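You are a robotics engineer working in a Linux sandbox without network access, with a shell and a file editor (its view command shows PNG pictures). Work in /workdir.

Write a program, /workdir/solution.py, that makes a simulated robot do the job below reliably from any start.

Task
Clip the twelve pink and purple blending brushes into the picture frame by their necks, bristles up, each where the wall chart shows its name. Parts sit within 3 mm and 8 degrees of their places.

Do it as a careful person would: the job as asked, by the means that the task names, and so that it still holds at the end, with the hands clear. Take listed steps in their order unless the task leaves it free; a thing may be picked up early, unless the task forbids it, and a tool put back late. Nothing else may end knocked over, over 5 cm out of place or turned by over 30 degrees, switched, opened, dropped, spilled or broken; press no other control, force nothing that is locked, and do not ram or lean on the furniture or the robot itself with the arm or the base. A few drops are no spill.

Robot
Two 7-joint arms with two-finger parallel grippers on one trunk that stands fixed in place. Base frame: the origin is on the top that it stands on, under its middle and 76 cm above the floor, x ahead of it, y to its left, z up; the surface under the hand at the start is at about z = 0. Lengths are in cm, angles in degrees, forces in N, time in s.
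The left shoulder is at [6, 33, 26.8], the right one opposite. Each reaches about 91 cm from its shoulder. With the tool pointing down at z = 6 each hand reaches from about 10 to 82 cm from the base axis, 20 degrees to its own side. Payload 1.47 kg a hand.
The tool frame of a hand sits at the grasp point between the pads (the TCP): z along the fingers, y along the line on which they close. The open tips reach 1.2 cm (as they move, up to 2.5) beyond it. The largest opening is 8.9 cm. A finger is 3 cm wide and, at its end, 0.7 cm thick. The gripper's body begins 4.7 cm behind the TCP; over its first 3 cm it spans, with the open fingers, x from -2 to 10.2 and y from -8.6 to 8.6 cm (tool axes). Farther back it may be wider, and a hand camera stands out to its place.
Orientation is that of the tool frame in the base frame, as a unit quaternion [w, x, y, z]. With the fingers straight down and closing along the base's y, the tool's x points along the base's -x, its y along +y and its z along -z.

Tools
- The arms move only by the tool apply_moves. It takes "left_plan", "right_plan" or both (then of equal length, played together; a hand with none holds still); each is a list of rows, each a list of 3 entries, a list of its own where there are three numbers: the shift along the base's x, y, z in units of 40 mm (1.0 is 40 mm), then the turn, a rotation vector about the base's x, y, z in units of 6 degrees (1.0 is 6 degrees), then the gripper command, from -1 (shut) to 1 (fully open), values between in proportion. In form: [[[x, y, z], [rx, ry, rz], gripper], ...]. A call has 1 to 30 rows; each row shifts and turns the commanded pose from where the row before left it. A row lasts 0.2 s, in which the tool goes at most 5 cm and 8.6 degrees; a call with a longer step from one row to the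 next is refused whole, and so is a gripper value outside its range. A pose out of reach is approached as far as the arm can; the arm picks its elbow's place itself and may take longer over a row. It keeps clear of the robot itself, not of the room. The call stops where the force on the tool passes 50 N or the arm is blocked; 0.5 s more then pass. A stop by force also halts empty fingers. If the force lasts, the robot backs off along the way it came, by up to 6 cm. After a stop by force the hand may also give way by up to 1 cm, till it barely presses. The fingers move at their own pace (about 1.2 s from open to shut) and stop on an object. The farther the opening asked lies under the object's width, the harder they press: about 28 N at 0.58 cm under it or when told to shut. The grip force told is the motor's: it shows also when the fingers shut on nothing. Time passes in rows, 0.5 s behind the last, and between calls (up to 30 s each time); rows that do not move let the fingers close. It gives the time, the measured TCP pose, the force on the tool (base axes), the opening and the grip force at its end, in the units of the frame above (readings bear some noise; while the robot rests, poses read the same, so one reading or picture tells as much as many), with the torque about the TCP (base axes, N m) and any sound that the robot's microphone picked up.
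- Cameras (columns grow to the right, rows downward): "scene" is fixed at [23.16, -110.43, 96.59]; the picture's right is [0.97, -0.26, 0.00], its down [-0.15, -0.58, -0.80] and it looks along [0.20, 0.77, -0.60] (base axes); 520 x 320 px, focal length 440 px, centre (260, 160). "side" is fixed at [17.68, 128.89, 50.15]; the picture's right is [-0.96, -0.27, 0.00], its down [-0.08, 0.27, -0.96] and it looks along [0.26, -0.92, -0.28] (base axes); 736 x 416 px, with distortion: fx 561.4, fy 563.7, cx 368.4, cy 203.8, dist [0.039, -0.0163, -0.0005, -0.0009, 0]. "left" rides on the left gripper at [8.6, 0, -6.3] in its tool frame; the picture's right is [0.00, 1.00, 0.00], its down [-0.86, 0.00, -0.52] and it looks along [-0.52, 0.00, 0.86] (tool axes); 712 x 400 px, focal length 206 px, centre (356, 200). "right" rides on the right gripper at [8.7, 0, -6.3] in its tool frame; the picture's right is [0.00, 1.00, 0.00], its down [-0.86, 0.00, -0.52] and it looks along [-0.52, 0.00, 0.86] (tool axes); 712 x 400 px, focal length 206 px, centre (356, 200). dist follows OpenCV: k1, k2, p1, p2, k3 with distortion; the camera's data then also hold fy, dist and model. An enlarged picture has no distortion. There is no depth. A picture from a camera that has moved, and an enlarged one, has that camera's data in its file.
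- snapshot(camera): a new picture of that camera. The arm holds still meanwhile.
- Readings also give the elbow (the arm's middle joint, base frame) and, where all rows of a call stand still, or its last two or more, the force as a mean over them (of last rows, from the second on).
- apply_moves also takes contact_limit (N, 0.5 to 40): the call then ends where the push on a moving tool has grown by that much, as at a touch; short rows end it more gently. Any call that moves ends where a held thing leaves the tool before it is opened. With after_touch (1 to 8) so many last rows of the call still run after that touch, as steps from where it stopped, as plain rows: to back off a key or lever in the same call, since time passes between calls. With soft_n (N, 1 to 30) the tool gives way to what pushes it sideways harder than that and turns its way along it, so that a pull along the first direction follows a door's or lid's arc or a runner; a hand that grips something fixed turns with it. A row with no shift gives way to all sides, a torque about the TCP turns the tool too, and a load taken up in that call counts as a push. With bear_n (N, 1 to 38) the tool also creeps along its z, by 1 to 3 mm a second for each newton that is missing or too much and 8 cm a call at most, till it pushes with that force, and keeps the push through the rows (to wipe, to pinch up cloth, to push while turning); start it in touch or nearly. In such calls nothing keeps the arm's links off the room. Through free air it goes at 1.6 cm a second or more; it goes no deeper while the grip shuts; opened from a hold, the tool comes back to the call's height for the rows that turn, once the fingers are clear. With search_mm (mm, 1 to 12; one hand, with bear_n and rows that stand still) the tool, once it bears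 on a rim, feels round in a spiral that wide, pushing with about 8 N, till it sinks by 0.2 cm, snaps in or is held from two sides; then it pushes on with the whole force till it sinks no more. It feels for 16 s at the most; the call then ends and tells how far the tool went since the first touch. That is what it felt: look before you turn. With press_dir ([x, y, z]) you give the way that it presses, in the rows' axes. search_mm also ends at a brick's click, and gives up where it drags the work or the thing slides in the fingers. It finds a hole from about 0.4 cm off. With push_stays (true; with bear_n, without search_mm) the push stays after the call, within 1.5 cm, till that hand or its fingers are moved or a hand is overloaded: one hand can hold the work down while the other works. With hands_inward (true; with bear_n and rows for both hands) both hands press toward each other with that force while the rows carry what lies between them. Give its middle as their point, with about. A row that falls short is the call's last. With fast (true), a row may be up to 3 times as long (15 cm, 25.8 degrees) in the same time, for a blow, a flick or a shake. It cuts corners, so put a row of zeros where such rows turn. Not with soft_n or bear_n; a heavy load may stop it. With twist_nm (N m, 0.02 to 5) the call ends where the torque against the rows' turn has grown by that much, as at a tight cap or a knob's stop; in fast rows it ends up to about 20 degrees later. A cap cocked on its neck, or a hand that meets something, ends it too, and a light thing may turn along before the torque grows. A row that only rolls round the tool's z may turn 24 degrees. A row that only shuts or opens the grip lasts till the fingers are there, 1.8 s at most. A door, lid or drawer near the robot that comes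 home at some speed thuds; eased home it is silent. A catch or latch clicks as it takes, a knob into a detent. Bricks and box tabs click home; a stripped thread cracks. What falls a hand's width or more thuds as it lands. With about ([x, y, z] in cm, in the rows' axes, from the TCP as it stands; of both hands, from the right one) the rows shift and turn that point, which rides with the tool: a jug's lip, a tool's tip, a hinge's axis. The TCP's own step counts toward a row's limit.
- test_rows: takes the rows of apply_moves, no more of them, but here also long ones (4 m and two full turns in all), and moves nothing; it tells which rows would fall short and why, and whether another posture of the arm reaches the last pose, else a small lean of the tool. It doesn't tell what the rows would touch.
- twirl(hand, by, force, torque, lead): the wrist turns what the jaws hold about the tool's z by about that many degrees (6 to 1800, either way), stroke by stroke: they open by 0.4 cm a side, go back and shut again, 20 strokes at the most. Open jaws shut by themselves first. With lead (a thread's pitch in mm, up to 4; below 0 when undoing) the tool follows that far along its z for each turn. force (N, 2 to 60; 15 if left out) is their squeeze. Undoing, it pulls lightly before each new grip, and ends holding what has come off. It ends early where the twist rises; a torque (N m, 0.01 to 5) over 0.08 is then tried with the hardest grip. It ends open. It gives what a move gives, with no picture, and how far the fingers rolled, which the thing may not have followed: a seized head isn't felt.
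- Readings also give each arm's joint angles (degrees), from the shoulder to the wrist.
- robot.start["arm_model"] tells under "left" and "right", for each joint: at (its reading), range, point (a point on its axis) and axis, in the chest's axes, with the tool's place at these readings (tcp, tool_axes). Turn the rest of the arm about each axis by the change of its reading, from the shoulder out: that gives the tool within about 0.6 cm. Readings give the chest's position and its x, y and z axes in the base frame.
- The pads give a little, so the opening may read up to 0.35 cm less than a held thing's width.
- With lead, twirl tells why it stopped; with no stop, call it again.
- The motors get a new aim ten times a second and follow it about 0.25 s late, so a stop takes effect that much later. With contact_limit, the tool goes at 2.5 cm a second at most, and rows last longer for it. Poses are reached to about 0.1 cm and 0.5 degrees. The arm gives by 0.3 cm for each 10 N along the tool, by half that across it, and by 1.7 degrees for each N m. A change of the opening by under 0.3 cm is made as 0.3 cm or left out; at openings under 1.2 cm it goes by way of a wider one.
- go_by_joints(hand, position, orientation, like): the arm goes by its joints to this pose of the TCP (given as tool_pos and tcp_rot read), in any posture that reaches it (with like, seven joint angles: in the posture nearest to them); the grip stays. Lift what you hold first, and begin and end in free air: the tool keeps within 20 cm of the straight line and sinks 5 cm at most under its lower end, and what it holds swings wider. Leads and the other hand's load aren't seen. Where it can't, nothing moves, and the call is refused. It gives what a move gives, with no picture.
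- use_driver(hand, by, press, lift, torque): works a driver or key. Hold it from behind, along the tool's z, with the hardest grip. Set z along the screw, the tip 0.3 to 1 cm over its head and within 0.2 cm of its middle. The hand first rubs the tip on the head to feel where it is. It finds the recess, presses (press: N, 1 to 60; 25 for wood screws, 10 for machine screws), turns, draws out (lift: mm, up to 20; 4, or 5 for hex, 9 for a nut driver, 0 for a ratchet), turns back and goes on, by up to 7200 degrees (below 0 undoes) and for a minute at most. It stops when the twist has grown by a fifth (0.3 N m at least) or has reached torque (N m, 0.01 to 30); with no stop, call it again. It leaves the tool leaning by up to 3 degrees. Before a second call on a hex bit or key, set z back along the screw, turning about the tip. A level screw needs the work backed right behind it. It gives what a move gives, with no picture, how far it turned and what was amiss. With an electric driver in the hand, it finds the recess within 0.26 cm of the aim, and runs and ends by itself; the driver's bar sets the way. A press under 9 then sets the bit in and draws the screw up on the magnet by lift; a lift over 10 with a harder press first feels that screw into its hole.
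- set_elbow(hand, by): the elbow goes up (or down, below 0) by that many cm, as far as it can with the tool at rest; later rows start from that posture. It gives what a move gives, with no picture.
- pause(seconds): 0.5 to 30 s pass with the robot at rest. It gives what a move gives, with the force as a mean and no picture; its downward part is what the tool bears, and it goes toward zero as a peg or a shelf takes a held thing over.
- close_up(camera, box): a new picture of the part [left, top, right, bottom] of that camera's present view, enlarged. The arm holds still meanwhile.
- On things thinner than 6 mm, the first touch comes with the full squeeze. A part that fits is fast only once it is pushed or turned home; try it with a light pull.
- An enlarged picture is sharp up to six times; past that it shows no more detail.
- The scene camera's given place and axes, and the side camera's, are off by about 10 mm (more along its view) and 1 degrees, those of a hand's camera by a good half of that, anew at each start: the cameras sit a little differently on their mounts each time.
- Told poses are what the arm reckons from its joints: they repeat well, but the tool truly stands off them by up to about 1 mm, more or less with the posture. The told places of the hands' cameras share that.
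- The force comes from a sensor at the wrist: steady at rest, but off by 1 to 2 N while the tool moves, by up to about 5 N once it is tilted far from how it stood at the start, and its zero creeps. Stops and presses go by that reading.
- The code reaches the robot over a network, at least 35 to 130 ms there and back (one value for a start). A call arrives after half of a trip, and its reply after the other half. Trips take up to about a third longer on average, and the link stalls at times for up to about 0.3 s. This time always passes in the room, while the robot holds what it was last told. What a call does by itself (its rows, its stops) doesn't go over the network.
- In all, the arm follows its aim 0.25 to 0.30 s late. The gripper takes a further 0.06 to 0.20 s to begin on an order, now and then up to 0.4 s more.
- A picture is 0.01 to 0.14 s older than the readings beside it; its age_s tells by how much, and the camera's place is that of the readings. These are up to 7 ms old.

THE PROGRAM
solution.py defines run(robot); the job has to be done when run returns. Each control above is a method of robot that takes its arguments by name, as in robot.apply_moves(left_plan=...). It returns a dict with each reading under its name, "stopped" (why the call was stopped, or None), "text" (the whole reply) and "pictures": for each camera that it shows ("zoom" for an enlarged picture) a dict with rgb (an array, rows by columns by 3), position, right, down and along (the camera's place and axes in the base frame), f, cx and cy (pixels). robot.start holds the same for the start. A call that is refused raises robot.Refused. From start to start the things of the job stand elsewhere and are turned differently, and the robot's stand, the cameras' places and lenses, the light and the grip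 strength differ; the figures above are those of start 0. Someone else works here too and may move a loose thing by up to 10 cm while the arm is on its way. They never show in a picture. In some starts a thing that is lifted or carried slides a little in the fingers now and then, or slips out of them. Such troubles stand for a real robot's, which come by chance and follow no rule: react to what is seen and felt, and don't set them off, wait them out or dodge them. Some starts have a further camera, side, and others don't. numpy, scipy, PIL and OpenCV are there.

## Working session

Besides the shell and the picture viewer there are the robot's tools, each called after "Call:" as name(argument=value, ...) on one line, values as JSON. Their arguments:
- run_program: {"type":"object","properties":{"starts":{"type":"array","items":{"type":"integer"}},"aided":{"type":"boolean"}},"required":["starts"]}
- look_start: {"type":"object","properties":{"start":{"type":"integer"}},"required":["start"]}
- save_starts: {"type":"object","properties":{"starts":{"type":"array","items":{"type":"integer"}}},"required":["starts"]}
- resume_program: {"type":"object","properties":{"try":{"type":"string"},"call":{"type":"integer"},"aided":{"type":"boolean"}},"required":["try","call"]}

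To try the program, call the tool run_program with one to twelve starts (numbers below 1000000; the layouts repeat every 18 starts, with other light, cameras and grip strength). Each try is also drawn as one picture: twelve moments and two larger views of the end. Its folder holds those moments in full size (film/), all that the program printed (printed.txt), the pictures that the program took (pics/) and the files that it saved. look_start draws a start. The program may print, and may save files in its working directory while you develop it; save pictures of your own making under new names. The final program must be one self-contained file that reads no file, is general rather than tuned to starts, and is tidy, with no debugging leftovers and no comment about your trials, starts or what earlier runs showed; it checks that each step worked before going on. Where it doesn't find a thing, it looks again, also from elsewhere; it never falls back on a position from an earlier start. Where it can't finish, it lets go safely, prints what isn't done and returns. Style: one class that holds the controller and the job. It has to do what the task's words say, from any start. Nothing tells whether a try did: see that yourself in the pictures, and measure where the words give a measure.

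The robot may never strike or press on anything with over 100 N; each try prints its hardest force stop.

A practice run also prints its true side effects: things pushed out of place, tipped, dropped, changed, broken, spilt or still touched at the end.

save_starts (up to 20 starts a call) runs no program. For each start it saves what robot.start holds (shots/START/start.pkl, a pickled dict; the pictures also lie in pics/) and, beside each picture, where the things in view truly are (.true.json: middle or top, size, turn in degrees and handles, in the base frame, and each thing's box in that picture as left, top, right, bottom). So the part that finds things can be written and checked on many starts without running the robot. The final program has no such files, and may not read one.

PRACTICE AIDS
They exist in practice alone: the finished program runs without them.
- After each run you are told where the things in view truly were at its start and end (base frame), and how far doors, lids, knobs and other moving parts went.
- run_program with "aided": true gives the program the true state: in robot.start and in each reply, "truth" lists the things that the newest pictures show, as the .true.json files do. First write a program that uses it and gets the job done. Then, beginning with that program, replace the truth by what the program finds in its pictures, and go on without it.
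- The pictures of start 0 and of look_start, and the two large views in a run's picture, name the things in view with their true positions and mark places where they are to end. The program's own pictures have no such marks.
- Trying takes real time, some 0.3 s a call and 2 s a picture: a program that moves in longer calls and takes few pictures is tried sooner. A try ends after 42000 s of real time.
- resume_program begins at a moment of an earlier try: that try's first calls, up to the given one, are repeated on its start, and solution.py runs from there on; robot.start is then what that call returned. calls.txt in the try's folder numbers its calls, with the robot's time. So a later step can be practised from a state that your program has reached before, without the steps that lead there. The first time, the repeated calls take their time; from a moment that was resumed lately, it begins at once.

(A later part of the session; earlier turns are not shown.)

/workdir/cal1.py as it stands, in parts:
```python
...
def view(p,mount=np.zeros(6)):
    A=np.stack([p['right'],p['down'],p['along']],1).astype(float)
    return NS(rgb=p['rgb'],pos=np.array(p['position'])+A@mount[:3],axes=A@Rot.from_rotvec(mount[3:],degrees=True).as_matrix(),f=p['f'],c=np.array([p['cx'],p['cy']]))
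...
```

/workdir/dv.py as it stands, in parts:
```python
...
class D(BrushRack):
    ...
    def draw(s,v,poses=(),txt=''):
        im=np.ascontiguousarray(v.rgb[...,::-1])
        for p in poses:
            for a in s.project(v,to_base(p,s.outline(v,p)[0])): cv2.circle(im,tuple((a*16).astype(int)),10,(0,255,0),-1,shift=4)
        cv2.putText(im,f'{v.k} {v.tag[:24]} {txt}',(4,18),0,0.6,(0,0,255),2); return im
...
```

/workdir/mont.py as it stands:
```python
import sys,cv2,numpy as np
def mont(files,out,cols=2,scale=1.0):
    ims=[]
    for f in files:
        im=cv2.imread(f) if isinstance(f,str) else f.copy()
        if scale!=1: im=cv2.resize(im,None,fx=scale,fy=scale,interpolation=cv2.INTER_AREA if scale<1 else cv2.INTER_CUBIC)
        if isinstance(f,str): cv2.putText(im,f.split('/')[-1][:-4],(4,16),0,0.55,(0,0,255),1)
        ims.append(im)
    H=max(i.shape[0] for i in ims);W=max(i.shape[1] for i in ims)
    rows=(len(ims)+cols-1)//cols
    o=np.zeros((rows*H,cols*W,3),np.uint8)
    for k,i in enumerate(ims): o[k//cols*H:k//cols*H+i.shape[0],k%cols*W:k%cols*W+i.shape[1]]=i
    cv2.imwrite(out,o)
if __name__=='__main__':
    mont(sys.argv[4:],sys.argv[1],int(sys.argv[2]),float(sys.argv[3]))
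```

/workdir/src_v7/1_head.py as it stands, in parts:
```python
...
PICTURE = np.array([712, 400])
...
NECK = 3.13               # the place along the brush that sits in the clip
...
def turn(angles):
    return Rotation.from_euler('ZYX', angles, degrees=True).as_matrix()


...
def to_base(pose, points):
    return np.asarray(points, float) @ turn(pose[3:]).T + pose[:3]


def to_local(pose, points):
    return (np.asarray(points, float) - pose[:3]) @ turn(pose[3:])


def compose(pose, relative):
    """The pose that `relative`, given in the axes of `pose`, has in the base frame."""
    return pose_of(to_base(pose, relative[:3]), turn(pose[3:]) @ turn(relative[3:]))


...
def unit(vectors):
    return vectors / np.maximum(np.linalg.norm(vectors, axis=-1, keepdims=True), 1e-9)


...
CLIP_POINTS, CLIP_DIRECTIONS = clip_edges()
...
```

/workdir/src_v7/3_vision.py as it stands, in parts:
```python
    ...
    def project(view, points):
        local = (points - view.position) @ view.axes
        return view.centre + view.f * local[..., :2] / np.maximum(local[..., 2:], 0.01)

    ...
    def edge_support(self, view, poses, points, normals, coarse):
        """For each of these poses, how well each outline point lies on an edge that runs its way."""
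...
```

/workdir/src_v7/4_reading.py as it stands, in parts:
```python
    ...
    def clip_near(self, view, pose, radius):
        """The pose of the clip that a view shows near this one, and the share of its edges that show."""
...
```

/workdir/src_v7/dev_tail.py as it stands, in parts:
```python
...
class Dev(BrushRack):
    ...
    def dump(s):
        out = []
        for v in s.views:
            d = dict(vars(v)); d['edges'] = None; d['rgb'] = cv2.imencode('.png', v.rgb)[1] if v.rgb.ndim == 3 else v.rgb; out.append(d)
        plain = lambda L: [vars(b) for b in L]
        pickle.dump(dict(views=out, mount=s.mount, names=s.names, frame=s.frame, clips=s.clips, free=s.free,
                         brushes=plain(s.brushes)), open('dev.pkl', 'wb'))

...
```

```bash
cd /workdir; python dv.py 037_start162 3 0.8 0-8; cat dv.py | head -60
```

```text
import pickle,sys,time,glob,os,numpy as np,cv2
sys.path.insert(0,'/workdir')
from mont import mont
np.set_printoptions(suppress=True,precision=2,linewidth=200)
exec(compile(''.join(open(f).read() for f in sorted(glob.glob('/workdir/src/[1-9]_*.py'))),'src','exec'))
class D(BrushRack):
    def __init__(s,run):
        super().__init__(SimpleNamespace(start={}))
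        P=pickle.load(open(f'/workdir/runs/{run}/dev.pkl','rb')); s.run_name=run
        s.mount,s.frame,s.clips,s.free=P['mount'],P['frame'],P['clips'],P['free']
        s.names=P.get('names'); s.brushes=[SimpleNamespace(**c) for c in P['brushes']]; s.V=P['views']
    def v(s,k):
        v=SimpleNamespace(**s.V[k]); v.rgb=cv2.imdecode(v.rgb,1); return v
    def tagged(s,t): return [s.v(k) for k,v in enumerate(s.V) if t in v['tag']]
    def truth(s,v): return np.array([(*t['centre'],t['yaw'],t['tilt']) for t in v.truth or [] if t['name']=='blending brush']).reshape(-1,5)
    def draw(s,v,poses=(),txt=''):
        im=np.ascontiguousarray(v.rgb[...,::-1])
        for p in poses:
            for a in s.project(v,to_base(p,s.outline(v,p)[0])): cv2.circle(im,tuple((a*16).astype(int)),10,(0,255,0),-1,shift=4)
        cv2.putText(im,f'{v.k} {v.tag[:24]} {txt}',(4,18),0,0.6,(0,0,255),2); return im
if __name__=='__main__':
    s=D(sys.argv[1]); ims=[]
    for a in sys.argv[4:]:
        if a[0].isdigit():
            r=[int(x) for x in a.split('-')]; ims+=[s.draw(s.v(k)) for k in range(r[0],min(r[-1]+1,len(s.V)))]
        else: ims+=[s.draw(v) for v in s.tagged(a)]
    mont(ims,'/workdir/tmp/m.png',int(sys.argv[2]),float(sys.argv[3]))
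```

View /workdir/tmp/m.png

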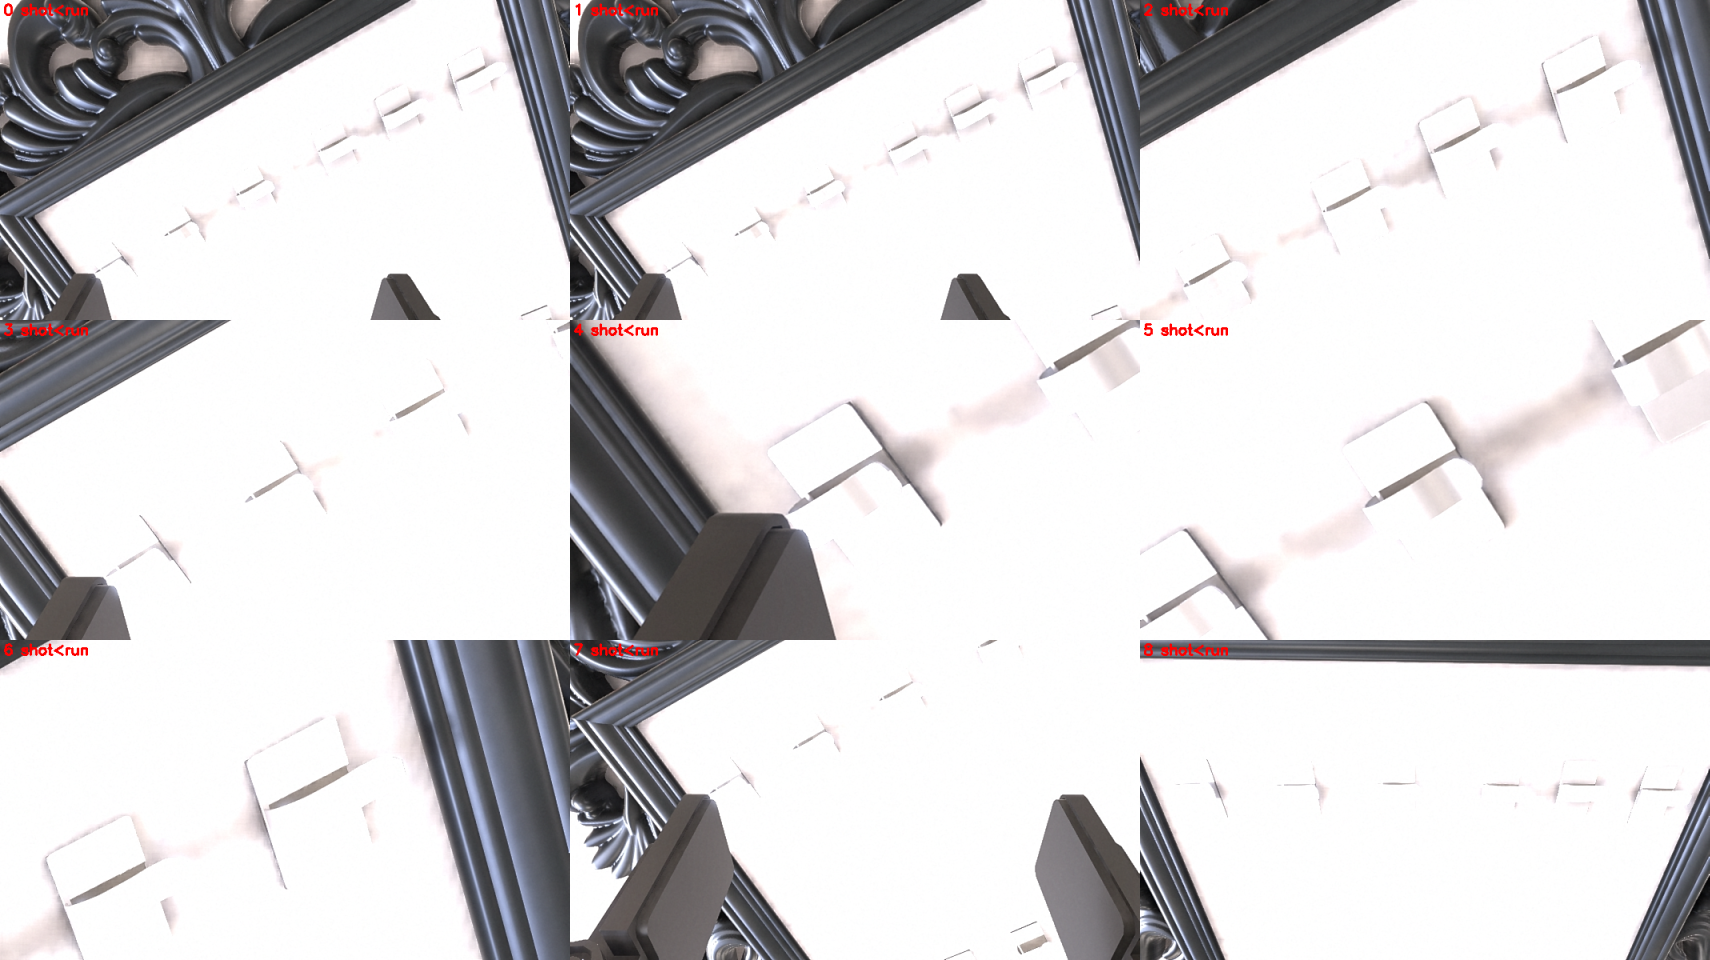

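```bash
cd /workdir; grep -n "TROUBLE\|FILL\|ROW\|SLIP\|HANGS" runs/036_start163/log.txt | cut -c1-170
```

```text
5:   ROW left mount+ [ 0.   -0.    0.01] views 2
6:   ROW right mount+ [ 0.    0.02 -0.07] views 4
21:144s [194] v46 FILL 0 True frame [44.95 14.21  0.9  -0.05  0.    0.  ]
38:194s [297] v57 FILL 1 True frame [44.95 14.21  0.9  -0.05  0.    0.  ]
52:225s [366] v65 FILL 2 True frame [44.99 14.25  0.9  -0.05  0.    0.  ]
67:281s [482] v74 FILL 6 True frame [44.93 14.15  0.9   0.01  0.    0.  ]
84:355s [657] v86 FILL 3 True frame [44.99 14.12  0.9  -0.08  0.    0.  ]
98:388s [761] v94 FILL 4 True frame [44.99 14.14  0.9  -0.08  0.    0.  ]
112:420s [876] v102 FILL 5 True frame [45.03 14.12  0.9  -0.08  0.    0.  ]
126:475s [1045] v111 FILL 7 True frame [44.92 14.03  0.9  -0.08  0.    0.  ]
140:508s [1185] v119 FILL 8 True frame [44.94 13.99  0.9  -0.08  0.    0.  ]
157:561s [1410] v130 FILL 9 True frame [44.98 14.03  0.9  -0.08  0.    0.  ]
172:596s [1593] v138 FILL 10 True frame [44.96 14.01  0.9  -0.08  0.    0.  ]
186:628s [1783] v146 FILL 11 True frame [45.04 14.03  0.9  -0.08  0.    0.  ]
220:698s [1918] v168 FILL 2 True frame [45.04 14.22  0.9   0.03  0.    0.  ]
229:738s [2030] v176 FILL 8 True frame [44.92 14.19  0.9   0.04  0.    0.  ]
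253:  785s v186 TROUBLE the brush does not sit in its place
280:  884s v203 TROUBLE the brush does not sit in its place
307:  983s v221 TROUBLE the brush does not sit in its place
331:1077s [2894] v237 FILL 3 True frame [45.3  14.03  0.9   0.03  0.    0.  ]
361:1139s [3007] v254 FILL 9 True frame [45.37 13.96  0.9   0.05  0.    0.  ]
369:1177s [3088] v261 FILL 3 True frame [45.43 14.01  0.9  -0.1   0.    0.  ]
377:1216s [3193] v266 FILL 4 True frame [45.42 14.05  0.9  -0.1   0.    0.  ]
```

```bash
cd /workdir; sed -n 52,112p runs/036_start163/log.txt | sed 's/  */ /g; s/\[ /[/g; s/ \]/]/g' | cut -c1-200; echo ......; sed -n 186,420p runs/036_start163/log.txt | sed 's/  */ /g; s/\[ /[/g; s/ \]/]/g' | cut -c1-150 | head -150
```

```text
225s [366] v65 FILL 2 True frame [44.99 14.25 0.9 -0.05 0. 0.]
 258s v68 take left [21.64 43.8 0.58 -106.93 0. 0.] (-3.7, 180, 0) op 1.87 q 0.74
 true take [21.7 43.6 1.2 -105. 0.] seen-true [-0.06 0.2 -0. -1.93]
 ELBOW 261.2 left [11. -69. -62. 171. -59. 73. -104.] [-35. -41. -8. 176. -7. 45. -143.]
 sight [-0.08 -2.31 3.03 1.41] frame+ [0.08 0.08] held [-3.72 -0.27 -2.03 -178.84 0.06 -0.1] op 1.87 F [-0.1, -0.3, 0.1] Fh [-3.7, -3.8, 20.3] q [0.65 0.65]
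 true [37.4 21.1 5.1 1. 0.] seen-true [-0.24 0.15 0.05 -0.07]
 tip -0.66 F [-0.4, -0.3, 0.3] tool [33.58 23.42 4.11 178.51 0.34 -0.23] q [-28. -15. 54. 164. 27. 27. -1.]
 sight [0.06 -1.94 0.08 -0.51] frame+ [-0.02 0.] held [-3.72 -0.21 -1.99 -179.16 -0.6 -0.09] op 1.83 F [-0.2, -0.3, 0.2] Fh [-3.9, -4.0, 20.4] q [0.73 0.64]
 true [37.5 21.6 2.1 -1. 1.] seen-true [-0.22 0.12 0.09 0.01]
 push -0.0 F [-0.2, -0.3, 0.2]
 sight [-0.03 -0.04 0.05 0.17] frame+ [0. 0.04] held [-3.72 -0.16 -1.99 -179.52 -0.59 -0.09] op 1.83 F [-0.1, -0.3, -0.3] Fh [-3.7, -3.8, 20.3] q [0.46 0.64]
 true [37.4 23.5 2.1 0. 0.] seen-true [-0.2 0.12 0.04 -0.32]
 let go left [37.21 23.62 1.52 -0.32 -0.25 -0.2] [-29. -13. 54. 164. 25. 26. 0.]
 sight [0.04 -0.05 0. 0.09] frame+ [-0.02 -0.02] held [-3.72 -0.16 -1.99 -179.52 -0.59 -0.09] op 2.54 F [-0.1, -0.2, 0.0] Fh [-3.6, -3.9, 20.4] q [0.49 0.66]
 true [37.4 23.5 2.1 0. 0.] seen-true [-0.14 0.1 0. -0.4]
281s [482] v74 FILL 6 True frame [44.93 14.15 0.9 0.01 0. 0.]
 314s v77 take right [32.3 -7.85 0.58 8.6 0. 0.] (1.0, 180, 0) op 1.13 q 0.61
 true take [32.5 -7.8 1.2 9. 0.] seen-true [-0.2 -0.05 -0. -0.4]
 let go right [49.99 -11.03 0.57 -19.58 -0.01 0.09] [50. 26. -24. 122. 18. 36. 32.]
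 336s v80 take right [50.07 -11.04 0.58 -20.04 -0. 0.] (-3.7, 180, 0) op 1.83 q 0.78
 true take [50.2 -11.1 1.2 -20. 0.] seen-true [-0.13 0.06 -0. -0.04]
 sight [-0.16 -2.36 2.98 0.63] frame+ [0.14 -0.18] held [-3.73 0.01 -2.08 179.97 0.13 0.09] op 1.83 F [0.2, 0.1, -0.3] Fh [-5.2, 0.0, 20.0] q [0.67 0.44]
 true [52.5 8.7 5.1 -1. 0.] seen-true [-0.08 -0.03 -0.04 0.05]
 tip 0.17 F [-0.2, -0.1, -0.1] tool [49.01 11.27 4.25 178.97 0.23 0.46] q [58. 42. -15. 90. 12. 50. 40.]
 sight [0.01 -1.78 0.04 0.26] frame+ [0. -0.02] held [-3.73 0.02 -2.09 179.72 0.3 0.09] op 1.83 F [-0.2, 0.0, 0.1] Fh [-5.4, 0.1, 20.1] q [0.64 0.39]
 true [52.7 9.3 2.1 -1. 0.] seen-true [-0.09 -0.06 0.04 -0.31]
 push 0.04 F [-0.2, 0.0, 0.1]
 sight [-0.07 -0.03 0.07 0.27] frame+ [-0.02 0.02] held [-3.73 0. -2.09 179.61 0.31 0.09] op 1.83 F [0.0, 0.7, -0.4] Fh [-5.4, 0.1, 20.2] q [0.42 0.45]
 true [52.7 11. 2.1 -1. 1.] seen-true [-0.15 0.02 0.06 -0.31]
 let go right [52.55 11.01 1.54 -1.31 -0.27 -0.24] [58. 42. -15. 91. 12. 49. 40.]
 sight [-0.12 -0.05 0. 0.49] frame+ [0.02 0.02] held [-3.73 0. -2.09 179.61 0.31 0.09] op 2.54 F [0.4, -0.4, -0.3] Fh [-5.4, 0.1, 20.5] q [0.5 0.71]
 true [52.7 11. 2.1 -1. 0.] seen-true [-0.18 0. 0. -0.09]
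355s [657] v86 FILL 3 True frame [44.99 14.12 0.9 -0.08 0. 0.]
 368s v88 take right [33.62 -10.98 0.58 -5.27 0. -0.] (-3.7, 180, 0) op 1.83 q 0.75
 true take [33.7 -11. 1.2 -5. 0.] seen-true [-0.08 0.02 0. -0.27]
 sight [0.04 -2.57 3.01 0.05] frame+ [0.02 0.04] held [-3.78 0.01 -2.06 -180. -0. -0.] op 1.83 F [0.1, 0.1, -0.3] Fh [-5.3, -0.1, 20.5] q [0.7 0.45]
 true [52.8 5. 5.1 -1. 0.] seen-true [-0.11 0.04 0.02 -0.03]
 tip 0.26 F [0.2, 0.1, 0.1] tool [48.89 7.77 4.25 179.08 0.23 0.23] q [54. 37. -12. 98. 10. 46. 38.]
 sight [-0.06 -1.78 0.03 0.08] frame+ [0. -0.02] held [-3.78 -0.04 -2.08 179.8 0.26 -0.] op 1.83 F [0.0, 0.0, 0.1] Fh [-5.3, 0.1, 20.1] q [0.66 0.5]
 true [52.7 5.8 2.1 -1. 0.] seen-true [-0.09 0.01 0.04 0.]
 push 0.03 F [0.0, 0.0, 0.1]
 sight [-0.01 0.09 0.11 0.37] frame+ [0. -0.02] held [-3.78 0.03 -2.08 179.64 0.26 -0.] op 1.83 F [0.0, -0.3, 2.2] Fh [-5.2, 0.2, 20.0] q [0.41 0.43]
 true [52.8 7.7 2.2 0. 0.] seen-true [-0.11 -0.06 -0.01 -0.71]
 let go right [52.69 7.65 1.57 -0.71 -0.31 0.23] [53. 37. -12. 99. 10. 44. 38.]
 sight [-0. 0.08 0. 0.55] frame+ [-0.02 0.02] held [-3.78 0.03 -2.08 179.64 0.26 -0.] op 2.54 F [0.3, 0.2, -0.4] Fh [-5.4, 0.1, 20.5] q [0.5 0.74]
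 true [52.8 7.7 2.1 0. 0.] seen-true [-0.12 -0.05 0. -0.53]
388s [761] v94 FILL 4 True frame [44.99 14.14 0.9 -0.08 0. 0.]
 399s v96 take right [32.64 -14.22 0.58 -1.83 -0. -0.] (-3.7, 180, 0) op 1.83 q 0.68
 true take [32.8 -14.3 1.2 -3. 0.] seen-true [-0.16 0.08 -0. 1.17]
 sight [0.03 -2.6 3.29 -0.31] frame+ [0.04 0.02] held [-3.68 0.01 -2.07 179.24 -0.15 0.13] op 1.83 F [0.4, 0.3, -0.2] Fh [-5.3, 0.2, 20.4] q [0.66 0.5]
 true [52.7 1.5 5.4 -1. 14.] seen-true [-0.15 0.04 0. -0.39]
 tip 0.33 F [0.0, 0.0, 0.4] tool [48.98 4.03 4.28 -179.89 -0.23 0.23] q [47. 33. -7. 104. 5. 44. 37.]
 sight [0.05 -1.73 0.27 0.63] frame+ [-0.02 -0.04] held [-3.68 0.02 -2.1 179.46 0.13 0.13] op 1.83 F [0.1, 0.8, 0.0] Fh [-5.3, 0.1, 20.2] q [0.58 0.48]
 true [52.7 2.3 2.4 0. 14.] seen-true [-0.14 0.02 0.01 -0.44]
 push 0.06 F [0.1, 0.8, 0.0]
 sight [-0.11 -0.07 0.02 -0.55] frame+ [0. 0.] held [-3.68 0.05 -2.1 178.95 0.13 0.13] op 1.83 F [0.4, 0.2, -0.5] Fh [-5.2, 0.0, 20.3] q [0.46 0.55]
 true [52.5 3.9 2.2 -1. 0.] seen-true [-0.07 -0.01 -0.06 -0.62]
 let go right [52.42 3.89 1.52 -1.62 0.35 -0.11] [46. 33. -6. 105. 5. 43. 38.]
 sight [-0.1 -0.08 0. -0.43] frame+ [0.02 0.] held [-3.68 0.05 -2.1 178.95 0.13 0.13] op 2.54 F [0.1, -0.1, -0.3] Fh [-5.3, 0.1, 20.7] q [0.49 0.8]
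 true [52.6 3.9 2.1 -1. 0.] seen-true [-0.15 -0.02 0. -0.51]
420s [876] v102 FILL 5 True frame [45.03 14.12 0.9 -0.08 0. 0.]
......
628s [1783] v146 FILL 11 True frame [45.04 14.03 0.9 -0.08 0. 0.]
 sight [-0.04 -0.1 0. -0.76] frame+ [0.06 0.] held [-3.69 -0.02 -2.07 179.06 0.38 0.34] op 8.89 F [-0.5, -0.4, 0.5] Fh [0.3, 0.3, 0.0] q [0.54 0.64]
 true [52.7 24.4 2.1 1. 0.] seen-true [-0.16 0.14 0. 0.14]
 sight [0.04 0.01 0. -0.2] frame+ [0.02 -0.02] held [-3.76 -0.03 -2.1 179.22 0.67 0.11] op 8.89 F [-0.5, 0.0, 0.1] Fh [0.2, 0.3, 0.0] q [0.54 0.64]
 true [52.7 20.1 2.1 1. 0.] seen-true [-0.07 0.1 0. -0.29]
 sight [-1.06 0.51 0. -0.06] frame+ [1.02 -0.48] held [-3.7 -0.09 -2.06 179.96 0.27 0.11] op 8.89 F [-0.3, -0.4, 0.1] Fh [0.3, 0.3, -0.1] q [0.35 0.61
 true [52.7 15.7 2.1 0. 0.] seen-true [-0.08 0.14 0. -0.16]
 sight [-0.05 0.08 0. 0.59] frame+ [0. 0.08] held [-3.78 0.03 -2.08 179.64 0.26 -0.] op 8.89 F [-0.3, -0.4, 0.6] Fh [0.3, 0.3, -0.1] q [0.51 0.58]
 true [52.8 7.7 2.1 0. 0.] seen-true [-0.11 0.11 0. -0.5]
 sight [-0.09 -0.07 0. -0.25] frame+ [0. 0.] held [-3.68 0.05 -2.1 178.95 0.13 0.13] op 8.89 F [-0.2, -0.2, 0.2] Fh [0.2, 0.3, -0.1] q [0.42 0.68]
 true [52.6 3.9 2.1 -1. 0.] seen-true [-0.12 0.17 0. -0.34]
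 sight [0.04 -0.06 0. 0.14] frame+ [-0.12 -0.14] held [-3.72 -0.16 -1.99 -179.52 -0.59 -0.09] op 8.89 F [0.0, -0.2, 0.4] Fh [0.3, 0.4, -0.3] q [0.49 0
 true [37.4 23.5 2.1 0. 0.] seen-true [-0.11 0.11 0. -0.45]
 sight [-0.12 0.01 0. 0.8] frame+ [0.02 -0.02] held [-3.74 0.01 -2. 179.2 -0.13 -0.26] op 8.89 F [-0.1, -0.2, 0.1] Fh [0.3, 0.3, -0.3] q [0.51 0.66]
 true [37.4 19.6 2.1 -1. 0.] seen-true [-0.12 0.14 0. 0.21]
 sight [-1.03 -0.11 0. 0.09] frame+ [1. 0.06] held [-3.71 -0.02 -2.08 179.8 0.01 -0.] op 8.89 F [-0.4, -0.2, 0.1] Fh [0.3, 0.3, -0.2] q [0.33 0.64]
 true [37.5 15.6 2.1 0. 0.] seen-true [-0.18 0.11 0. -0.01]
 sight [0.37 -0.08 -0. -0.96] frame+ [-0.96 0.] held [-3.62 0.04 -2.04 179.49 0.32 -0.23] op 8.89 F [-0.6, -0.1, 0.7] Fh [0.3, 0.4, -0.2] q [0.56 0.58
 true [37.6 11.7 2.1 0. 0.] seen-true [0.25 0.11 -0. -0.55]
 sight [-0.03 -0.01 0. -0.28] frame+ [0.02 -0.04] held [-3.74 0.03 -2.11 179.3 0.24 -0.1] op 8.89 F [-0.1, -0.1, 0.5] Fh [0.3, 0.2, -0.2] q [0.5 0.72]
 true [37.6 8. 2.1 1. 0.] seen-true [-0.06 0.12 0. -0.37]
 sight [-0.08 0. 0. -0.] frame+ [0.02 0.] held [-3.66 0.01 -2.06 179.52 0.25 0.02] op 8.89 F [-0.7, -0.1, 0.6] Fh [0.1, 0.3, -0.3] q [0.37 0.72]
 true [37.3 4.4 2.1 0. 0.] seen-true [-0.09 0.14 0. -0.59]
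662s [1821] v159 check_all() -> None
 694s v165 take left [52.59 15.83 1.48 0.23 0. -0.] (-3.7, 180, 0) op 1.83 q 0.61
 true take [52.7 15.8 2.1 -1. 0.] seen-true [-0.11 0.03 0. 1.23]
 sight [-0.13 0.12 0. -0.14] frame+ [0.02 -0.04] held [-3.67 -0.07 -2.09 179.65 0.12 0.23] op 1.83 F [-0.4, -0.3, 0.4] Fh [-4.4, -2.4, 20.5] q [0.49 0
 true [52.7 15.8 2.1 -1. 0.] seen-true [-0.11 0.1 0. 0.88]
 push 0.0 F [-0.4, -0.3, 0.4]
 sight [-0.04 0.09 0.01 -0.14] frame+ [0. 0.] held [-3.67 -0.06 -2.09 179.65 0.12 0.23] op 1.83 F [-0.1, -0.1, 0.4] Fh [-4.3, -2.5, 20.5] q [0.48 0.52
 true [52.8 15.8 2.1 -1. 0.] seen-true [-0.12 0.07 0.01 0.88]
 let go left [52.68 15.87 1.49 -0.12 0. -0.] [-25. 26. 46. 129. -31. 37. 44.]
 sight [0.02 0.08 0. -0.6] frame+ [0. 0.] held [-3.67 -0.06 -2.09 179.65 0.12 0.23] op 2.54 F [-0.4, -0.4, 0.4] Fh [-4.4, -2.5, 20.5] q [0.47 0.62]
 true [52.8 15.8 2.1 -1. 0.] seen-true [-0.07 0.08 0. 0.43]
698s [1918] v168 FILL 2 True frame [45.04 14.22 0.9 0.03 0. 0.]
 ELBOW 709.7 left [-1. -48. 37. 170. 40. 42. -28.] [24. -42. 7. 173. 7. 35. -5.]
 735s v174 take left [37.33 15.81 1.48 0.34 -0. 0.] (-3.7, 180, 0) op 1.87 q 0.62
 true take [37.5 15.7 2.1 -1. 0.] seen-true [-0.17 0.11 0. 1.34]
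 sight [-0.04 0.01 0. -0.87] frame+ [0.06 0.08] held [-3.77 -0.04 -2.09 178.83 -0.12 -0.11] op 1.87 F [-0.3, -0.5, 0.3] Fh [-2.4, -3.3, 20.0] q [0.46 
 true [37.5 15.7 2.1 -1. 0.] seen-true [-0.17 0.15 0. 0.18]
 let go left [37.33 15.85 1.48 -0.82 -0. 0.] [8. -3. 24. 158. 3. 24. 30.]
 sight [0. 0.03 0. -0.56] frame+ [-0.06 0.] held [-3.77 -0.04 -2.09 178.83 -0.12 -0.11] op 2.57 F [-0.4, -0.2, 0.4] Fh [-2.3, -3.1, 19.8] q [0.48 0.62
 true [37.5 15.7 2.1 -1. 0.] seen-true [-0.19 0.15 0. 0.49]
738s [2030] v176 FILL 8 True frame [44.92 14.19 0.9 0.04 0. 0.]
 ELBOW 761.2 right [36. -55. -51. 146. -40. 79. 37.] [-9. -33. -16. 149. -10. 64. 9.]
 773s v179 take right [52.57 10.95 1.48 -1.03 0. -0.] (-3.7, 180, 0) op 1.83 q 0
 true take [52.7 11. 2.1 -1. 0.] seen-true [-0.13 -0.05 0. -0.03]
 sight [-0.12 -0.08 0. 0.65] frame+ [0.02 0.02] held [-3.61 -0.03 -2.19 -179.89 0. 0.11] op 1.83 F [0.0, 0.5, -0.1] Fh [-4.9, 0.3, 21.2] q [0.45 0.52]
 true [52.7 11. 2.1 -1. 0.] seen-true [-0.13 -0.02 0. 0.08]
 push 0.0 F [0.0, 0.5, -0.1]
 sight [-0.67 0.39 -0.02 0.05] frame+ [0.66 -0.46] held [-3.61 -0. -2.19 179.97 0. 0.11] op 1.83 F [0.1, 0.5, 0.1] Fh [-5.0, 0.4, 21.3] q [0.36 0.55]
 true [52.8 11.1 2.1 -1. 0.] seen-true [-0.11 -0.06 -0.02 -0.52]
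 push 0.0 F [0.1, 0.5, 0.1]
 sight [0.35 -0.11 -0.02 1.15] frame+ [-0.68 0.46] held [-3.61 -0.07 -2.19 -179.62 0. 0.11] op 1.83 F [-4.3, 0.9, 0.6] Fh [-4.8, 0.2, 21.2] q [0.49 0.
 true [53.2 10.9 2.1 0. 0.] seen-true [-0.19 0.01 -0.02 -0.42]
 push 0.0 F [-4.3, 0.9, 0.6]
 sight [0.32 -0.17 0.01 0.46] frame+ [0. -0.02] held [-3.61 -0.03 -2.19 -179.86 0. 0.11] op 1.83 F [1.4, 2.0, -3.2] Fh [-4.7, 0.2, 21.3] q [0.52 0.51]
 true [53.1 10.9 2.1 -1. 0.] seen-true [-0.13 -0.03 -0.01 -0.12]
 push 0.0 F [1.4, 2.0, -3.2]
 sight [-0.69 0.44 0.09 0.45] frame+ [0.66 -0.42] held [-3.61 -0.03 -2.19 -179.63 0. 0.11] op 1.83 F [0.9, 0.1, -2.4] Fh [-4.7, 0.3, 21.2] q [0.36 0.5
 true [52.8 11.1 2.2 -1. 0.] seen-true [-0.15 -0.01 -0.01 -0.12]
 push 0.0 F [0.9, 0.1, -2.4]
 sight [0.35 -0.1 0.07 0.62] frame+ [-0.6 0.42] held [-3.61 -0.03 -2.19 -179.69 0. 0.11] op 1.83 F [-3.7, 2.6, -2.2] Fh [-3.5, 0.1, 20.6] q [0.5 0.54]
 true [53.2 10.9 2.2 -1. 1.] seen-true [-0.12 0.03 -0.01 0.05]
 let go right [53.07 10.93 1.57 -0.95 0.34 -0.12] [31. 44. 18. 88. -16. 51. 56.]
 sight [0.31 -0.11 0. 1.06] frame+ [0.02 0.02] held [-3.61 -0.03 -2.19 -179.69 0. 0.11] op 2.54 F [0.0, 0.5, -0.1] Fh [-3.7, 0.0, 20.6] q [0.53 0.61]
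 true [53.2 10.9 2.1 0. 0.] seen-true [-0.15 0.02 0. -0.51]
 785s v186 TROUBLE the brush does not sit in its place
 800s v189 examine [53.05 10.92] 14 [([52.8, 20.3, 1.2, -2.7, -7.7, -19.6], 0.46)]
 831s v192 examine [53.12 11.09] 3 [([53.1, 11.1, 1.6, -0.4, -0.3, -4.8], 0.54)]
 true exam [53.2 10.9 2.1 0. 0.] seen-true [-0.11 0.22 0.08 -0.43]
846s [2293] v194 search(3, [53.05 10.92]) -> B[53.14 11.05 1.48 -0.21 0. -0.]
 871s v196 take right [53.02 10.95 1.48 -0.34 -0. -0.] (-3.7, 180, 0) op 1.83 q 0
 true take [53.2 10.9 2.1 0. 0.] seen-true [-0.18 0.05 0. -0.34]
 sight [0.28 -0.07 0. 0.87] frame+ [0.04 0.02] held [-3.68 0. -2.03 179.66 0.46 -0.12] op 1.83 F [0.0, 0.2, 0.2] Fh [-5.8, 0.7, 21.2] q [0.51 0.54]
 true [53.2 10.9 2.1 0. 0.] seen-true [-0.18 0.05 0. -0.69]
 push 0.0 F [0.0, 0.2, 0.2]
 sight [-0.68 0.46 0.05 0.52] frame+ [0.66 -0.46] held [-3.68 0.01 -2.03 179.77 0.46 -0.12] op 1.83 F [-0.2, 0.3, -0.1] Fh [-5.7, 0.8, 21.2] q [0.37 0
 true [52.9 11.1 2.2 -1. 0.] seen-true [-0.16 -0.04 -0.05 -0.03]
 push 0.0 F [-0.2, 0.3, -0.1]
 sight [0.3 -0.18 0.01 0.61] frame+ [-0.58 0.46] held [-3.68 -0. -2.03 179.74 0.46 -0.12] op 1.83 F [-4.8, 1.5, 0.4] Fh [-3.3, 0.2, 19.6] q [0.47 0.5]
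 true [53.3 10.8 2.1 -1. 0.] seen-true [-0.17 0.05 0.01 0.06]
 push 0.0 F [-4.8, 1.5, 0.4]
 sight [0.31 -0.18 0.01 0.45] frame+ [0. 0.] held [-3.68 -0.01 -2.03 179.81 0.46 -0.12] op 1.83 F [-0.7, 1.4, -0.2] Fh [-3.1, 0.1, 19.8] q [0.47 0.51]
 true [53.3 10.8 2.1 -1. 0.] seen-true [-0.16 0.06 0.01 -0.1]
 push 0.0 F [-0.7, 1.4, -0.2]
 sight [-0.74 0.45 0.06 0.17] frame+ [0.76 -0.48] held [-3.68 0.03 -2.03 179.77 0.46 -0.12] op 1.83 F [-0.4, 0.2, 0.0] Fh [-3.1, 0.3, 19.7] q [0.35 0.
 true [53. 11.1 2.2 -1. 0.] seen-true [-0.14 -0.05 -0.04 -0.38]
 push 0.0 F [-0.4, 0.2, 0.0]
 sight [0.35 -0.19 0.04 0.8] frame+ [-0.7 0.46] held [-3.68 -0.03 -2.03 179.82 0.46 -0.12] op 1.83 F [-5.4, 3.1, 0.1] Fh [-2.1, -0.3, 19.3] q [0.45 0.
 true [53.4 10.8 2.1 -1. 0.] seen-true [-0.17 0.01 0.04 0.25]
 let go right [53.23 10.81 1.52 -0.75 0.12 0.11] [30. 43. 18. 90. -17. 49. 56.]
 sight [0.35 -0.19 0. 0.89] frame+ [0.02 -0.02] held [-3.68 -0.03 -2.03 179.82 0.46 -0.12] op 2.5 F [0.0, -0.1, -0.2] Fh [-2.0, -0.2, 19.0] q [0.56 0.
 true [53.4 10.8 2.1 -1. 2.] seen-true [-0.15 -0.01 0. 0.34]
 884s v203 TROUBLE the brush does not sit in its place
 898s v206 examine [53.25 10.79] 14 [([52.9, 24.5, 1.5, 1.0, -2.2, 8.1], 0.51), ([53.1, 20.2, 1.6, -3.9, -11.8, -124.4], 0.46)]
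 930s v209 examine [53.28 10.95] 3 [([53.3, 11.0, 1.5, -0.7, 0.4, -13.3], 0.54)]
 true exam [53.4 10.8 2.1 -1. 1.] seen-true [-0.07 0.29 0.05 0.25]
946s [2529] v212 search(3, [53.25 10.79]) -> B[53.29 10.96 1.48 -0.68 0. -0.]
 970s v214 take right [53.24 10.87 1.48 -0.34 0. -0.] (-3.7, 180, 0) op 1.83 q 0
 true take [53.4 10.9 2.1 -1. 0.] seen-true [-0.16 -0.03 -0. 0.66]
 sight [0.34 -0.16 -0. 0.47] frame+ [0. 0.04] held [-3.83 0.03 -2. 179.38 0.12 0.23] op 1.83 F [-0.5, 0.0, 2.3] Fh [-4.9, 0.8, 20.3] q [0.45 0.52]
 true [53.4 10.9 2.1 -1. 0.] seen-true [-0.16 -0.06 -0. 0.04]
 push 0.0 F [-0.5, 0.0, 2.3]
 sight [-0.66 0.44 -0. 0.37] frame+ [0.7 -0.5] held [-3.83 0.05 -2. 179.28 0.12 0.23] op 1.83 F [0.7, 0.0, 2.1] Fh [-4.9, 0.7, 20.3] q [0.34 0.53]
 true [53.1 11. 2.1 -1. 0.] seen-true [-0.15 -0.03 -0. -0.06]
 push 0.0 F [0.7, 0.0, 2.1]
 sight [0.38 -0.17 0.01 0.76] frame+ [-0.72 0.5] held [-3.83 0.01 -2. 179.45 0.12 0.23] op 1.83 F [-3.8, 2.3, 2.5] Fh [-4.8, 0.8, 20.3] q [0.44 0.53]
 true [53.4 10.8 2.1 -1. 0.] seen-true [-0.14 0.01 0.01 0.33]
 push 0.0 F [-3.8, 2.3, 2.5]
 sight [0.35 -0.22 0.01 0.4] frame+ [0.02 0.02] held [-3.83 0. -2. 179.42 0.12 0.23] op 1.83 F [-0.4, 1.7, -0.3] Fh [-4.9, 0.8, 20.3] q [0.45 0.59]
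 true [53.4 10.8 2.1 -1. 0.] seen-true [-0.15 -0. 0.01 -0.03]
 push 0.0 F [-0.4, 1.7, -0.3]
 sight [-0.68 0.46 0.02 0.25] frame+ [0.66 -0.5] held [-3.83 0.04 -2. 179.51 0.12 0.23] op 1.83 F [0.2, 0.5, -0.5] Fh [-4.9, 0.7, 20.4] q [0.36 0.53]
 true [53. 11. 2.1 -1. 0.] seen-true [-0.11 0.01 0.02 -0.18]
 push 0.0 F [0.2, 0.5, -0.5]
 sight [0.32 -0.25 0.04 0.64] frame+ [-0.62 0.5] held [-3.83 -0.03 -2. 179.67 0.12 0.23] op 1.83 F [-4.5, 1.3, 0.3] Fh [-4.4, 0.6, 20.0] q [0.44 0.55]
 true [53.4 10.8 2.1 -1. 0.] seen-true [-0.14 -0.05 0.04 0.21]
 let go right [53.26 10.75 1.52 -0.79 0.12 0.11] [30. 44. 19. 90. -17. 50. 56.]
 sight [0.33 -0.22 0. 0.75] frame+ [0.02 -0.04] held [-3.83 -0.03 -2. 179.67 0.12 0.23] op 2.5 F [-0.2, 0.3, -0.2] Fh [-4.3, 0.6, 20.2] q [0.54 0.66]
 true [53.4 10.8 2.1 -1. 0.] seen-true [-0.12 -0.06 0. 0.31]
 983s v221 TROUBLE the brush does not sit in its place
 998s v224 examine [53.28 10.74] 14 [([52.9, 20.1, 1.6, -0.1, -3.6, 5.2], 0.54)]
 1032s v227 examine [53.35 10.88] 3 [([53.3, 10.9, 1.5, -0.8, 0.6, -2.0], 0.56)]
 true exam [53.4 10.8 2.1 -1. 0.] seen-true [-0.07 0.09 0.02 0.22]
1043s [2759] v229 search(3, [53.28 10.74]) -> B[53.36 10.88 1.48 -0.39 0. 0.]
 1067s v231 take right [53.25 10.86 1.48 -0.8 -0. -0.] (-3.7, 180, 0) op 1.83 q 0
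 true take [53.4 10.8 2.1 -1. 0.] seen-true [-0.15 0.06 -0. 0.2]
 sight [0.34 -0.15 -0. 0.1] frame+ [-0.04 0.] held [-3.69 0.02 -2.01 179.44 -0.46 0.12] op 1.83 F [0.1, 0.5, 0.0] Fh [-4.4, -2.1, 20.2] q [0.5 0.54]
 true [53.4 10.8 2.1 -1. 0.] seen-true [-0.15 0.04 -0. -0.36]
 push 0.0 F [0.1, 0.5, 0.0]
 sight [-0.66 0.46 0.05 0.5] frame+ [0.66 -0.44] held [-3.69 0.06 -2.01 179.38 -0.46 0.12] op 1.83 F [0.0, 0.2, -0.1] Fh [-4.3, -2.0, 20.3] q [0.35 0.
 true [53.1 11. 2.1 -1. 0.] seen-true [-0.18 0.02 0.05 0.04]
 push 0.0 F [0.0, 0.2, -0.1]
 sight [0.32 -0.15 0.01 0.96] frame+ [-0.64 0.44] held [-3.69 0.01 -2.01 179.61 -0.46 0.12] op 1.83 F [-4.2, 1.1, 0.4] Fh [-4.3, -2.1, 20.2] q [0.49 0
 true [53.4 10.8 2.1 0. 0.] seen-true [-0.15 -0.01 0.01 -0.5]
 push 0.0 F [-4.2, 1.1, 0.4]
 sight [0.35 -0.18 0.01 0.38] frame+ [-0.02 0.02] held [-3.69 0.01 -2.01 179.48 -0.46 0.12] op 1.83 F [-0.8, 1.4, 0.0] Fh [-4.4, -2.1, 20.4] q [0.5 0.
 true [53.4 10.8 2.1 -1. 0.] seen-true [-0.14 0.01 0.01 -0.09]
 push 0.0 F [-0.8, 1.4, 0.0]
 sight [-0.09 0.1 0.07 0.42] frame+ [0. -0.02] held [-3.69 0.03 -2.01 179.64 -0.46 0.12] op 1.83 F [-0.1, 0.5, -0.4] Fh [-4.3, -2.1, 20.3] q [0.45 0.5
 true [53. 11.1 2.2 -1. 0.] seen-true [-0.17 -0.02 -0.03 -0.05]
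 let go right [52.83 11.08 1.55 -1.05 0. 0.11] [30. 44. 20. 89. -17. 50. 56.]
 sight [-0.11 0.09 0. 0.31] frame+ [0.04 0.] held [-3.69 0.03 -2.01 179.64 -0.46 0.12] op 2.54 F [-0.1, 0.3, 0.0] Fh [-4.3, -2.0, 20.2] q [0.54 0.61]
 true [53. 11.1 2.1 -1. 0.] seen-true [-0.15 -0.02 0. -0.15]
1077s [2894] v237 FILL 3 True frame [45.3 14.03 0.9 0.03 0. 0.]
 ELBOW 1083.9 left [-120. -32. 114. 117. 49. 61. 58.] [-140. -19. 137. 119. 33. 52. 68.]
 sight [-0.02 -0.09 0. -0.81] frame+ [0.16 -0.06] held [-3.69 -0.02 -2.07 179.06 0.38 0.34] op 8.89 F [-0.2, -0.5, 0.6] Fh [-0.1, 0.4, -0.3] q [0.39 0
 true [52.9 24.4 2.1 1. 0.] seen-true [-0.08 0.05 0. 0.27]
 sight [0. -0.01 0. -0.44] frame+ [0. 0.02] held [-3.76 -0.03 -2.1 179.22 0.67 0.11] op 8.89 F [-0.2, -0.2, 0.5] Fh [-0.1, 0.5, -0.1] q [0.52 0.64]
```

```bash
cd /workdir; cat > t39.py <<'E'
from dv import *
s=D('036_start163')
ims=[]
for k in (151,156,181,182,184,198):
    v=s.v(k); s.frame=v.frame.copy()
    fr=[compose(s.frame,c) for c in s.clips]
    tool=v.tool; neck=to_base(tool,[-6.8,0,0])
    i=int(np.argmin([np.linalg.norm(c[:2]-neck[:2]-[5*(v.opening>8),0]) for c in fr]))
    pose,sc=s.clip_near(v,fr[i],1.2)
    im=s.draw(v,txt=f'{i} {sc:.2f} {np.round(pose[:2]-fr[i][:2],2)}')
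    for a in s.project(v,to_base(pose,CLIP_POINTS)): cv2.circle(im,tuple((a*16).astype(int)),10,(0,160,0),-1,shift=4)
    ims.append(im)
mont(ims,'tmp/m.png',2,1.1)
E
python t39.py
```

```text
(no output)
```

View /workdir/tmp/m.png

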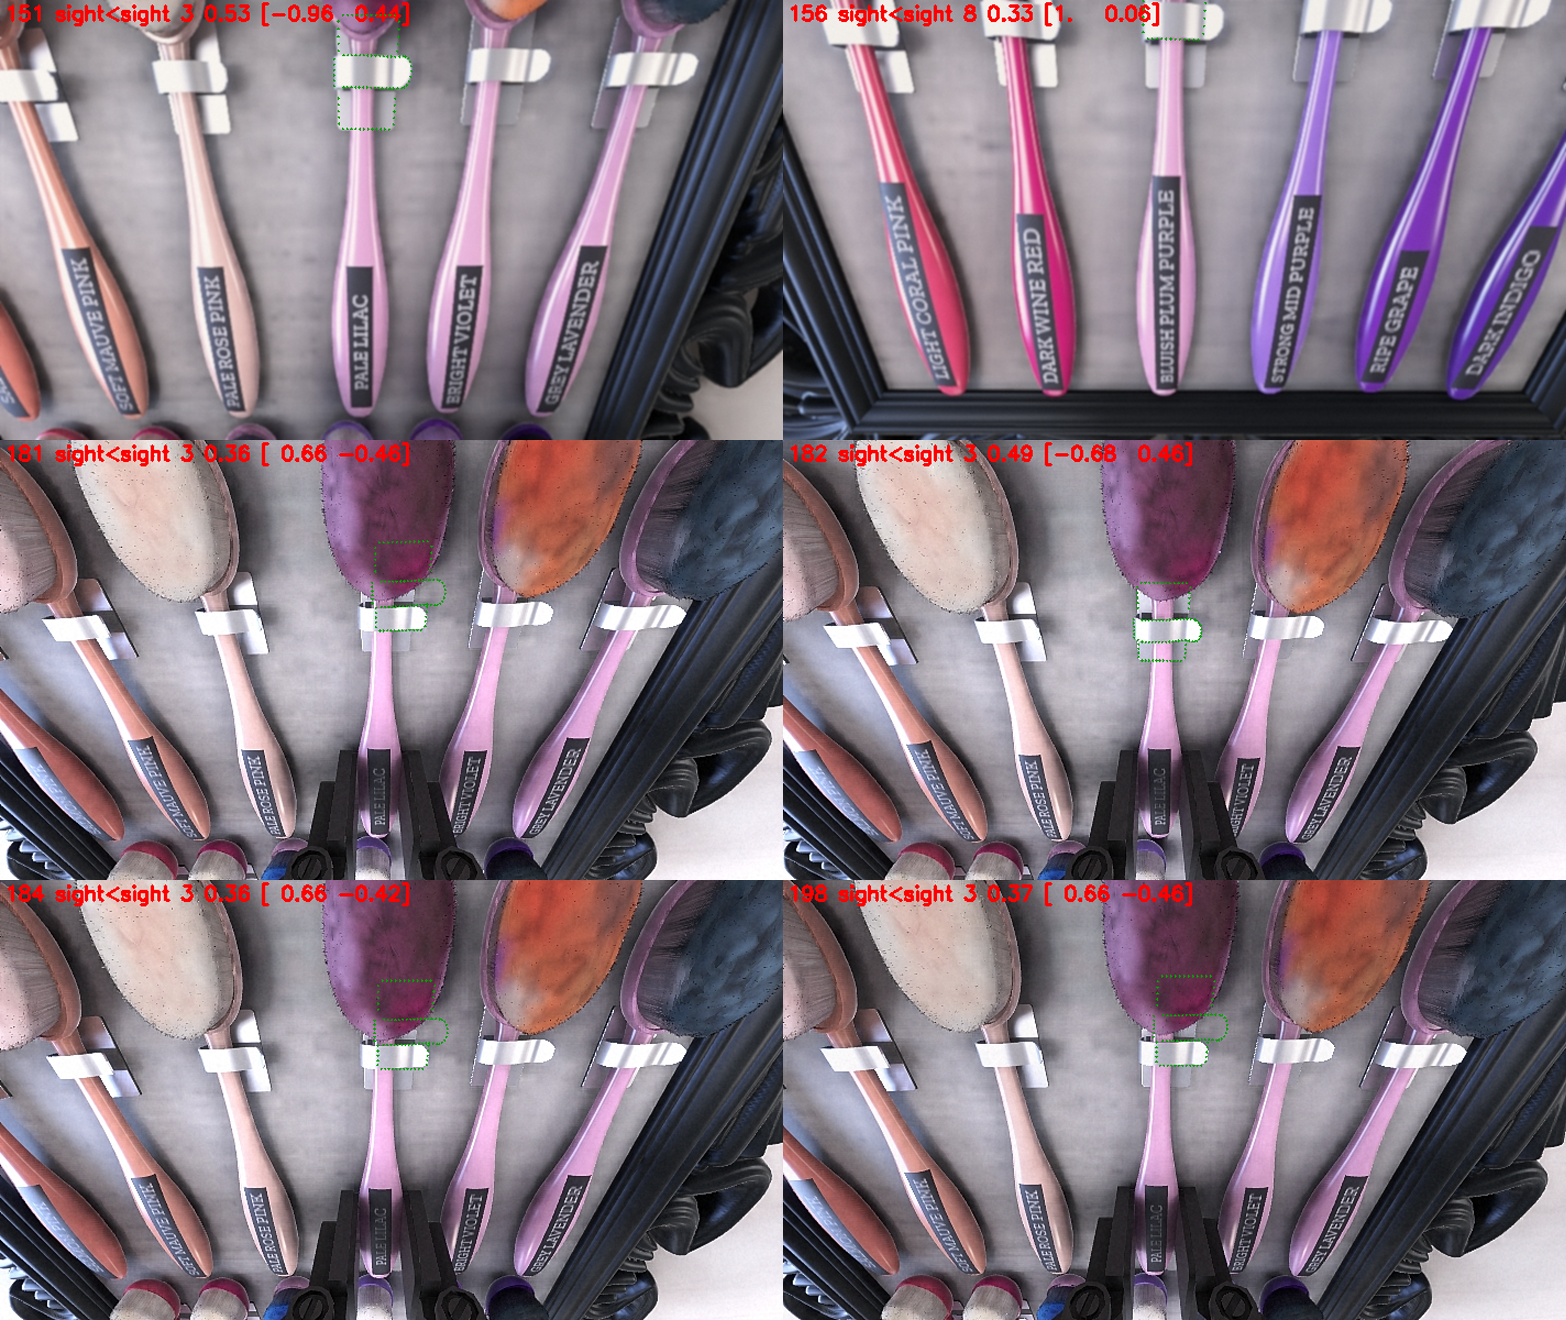

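```bash
cd /workdir; nproc; ls runs | tail -30 | tr '\n' ' '; cat > t40.py <<'E'
from dv import *
from multiprocessing import Pool
cv2.setNumThreads(1)
def peaks(s,view,pose,radius,inside):
    normals = unit(np.cross(CLIP_DIRECTIONS, CLIP_POINTS - to_local(pose, view.position)))
    def scores(poses,coarse):
        sup=s.edge_support(view, poses, CLIP_POINTS, normals, coarse)
        if inside:
            px=s.project(view,CLIP_POINTS@turn(poses[:,3:]).transpose(0,2,1)+poses[:,None,:3])
            sup=sup*((px>0)&(px<PICTURE-1)).all(-1)
        return sup.mean(1)
    span=np.arange(-radius,radius+0.03,0.06)
    poses=pose+np.array(list(product(span,span,[0],[0],[0],[0])))
    c=scores(poses,True).reshape(len(span),-1).astype(np.float32)
    pk=np.flatnonzero(c==cv2.dilate(c,np.ones((7,7),np.uint8)))
    pk=pk[np.argsort(-c.ravel()[pk])][:6]
    out=[]
    sp=np.arange(-0.08,0.09,0.02); ch=np.array(list(product(sp,sp,[0],np.arange(-4,4.1,0.5),[0],[0])))
    for k in pk:
        f=scores(poses[k]+ch,False); b=poses[k]+ch[f.argmax()]
        out.append((*(b[:2]-pose[:2]),c.ravel()[k],f.max()))
    return np.array(out)
def one(run):
    s=D(run); res=[]
    if not s.clips: return run,res
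    for k,d in enumerate(s.V):
        if not d['tag'].startswith('sight'): continue
        v=s.v(k); s.frame=v.frame.copy()
        neck=to_base(v.carried['pose'],[NECK,0,0]) if v.carried else to_base(v.tool,[-10.3,0,0])
        fr=[compose(s.frame,c) for c in s.clips]
        i=int(np.argmin([np.linalg.norm(c[:2]-neck[:2]-[0,1.2*bool(v.carried)]) for c in fr]))
        res.append((k,i,bool(v.carried),peaks(s,v,fr[i],1.2,True)))
    return run,res
if __name__=='__main__':
    runs=sorted(os.path.basename(os.path.dirname(p)) for p in glob.glob('runs/03[3-6]_*/dev.pkl'))
    R=dict(Pool(4).map(one,runs,1)); pickle.dump(R,open('tmp/t40.pkl','wb'))
E
time python t40.py
```

```text
2
027_start137 028_start131 028_start137 029_start131 030_start144 030_start145 030_start146 030_start147 031_start144 032_start144 033_start148 033_start149 033_start150 033_start151 033_start152 033_start153 034_start152 035_start149 035_start152 035_start154 035_start155 035_start156 035_start157 036_start158 036_start159 036_start160 036_start161 036_start162 036_start163 037_start162 
real	2m30.549s
user	4m31.688s
sys	0m13.055s
```

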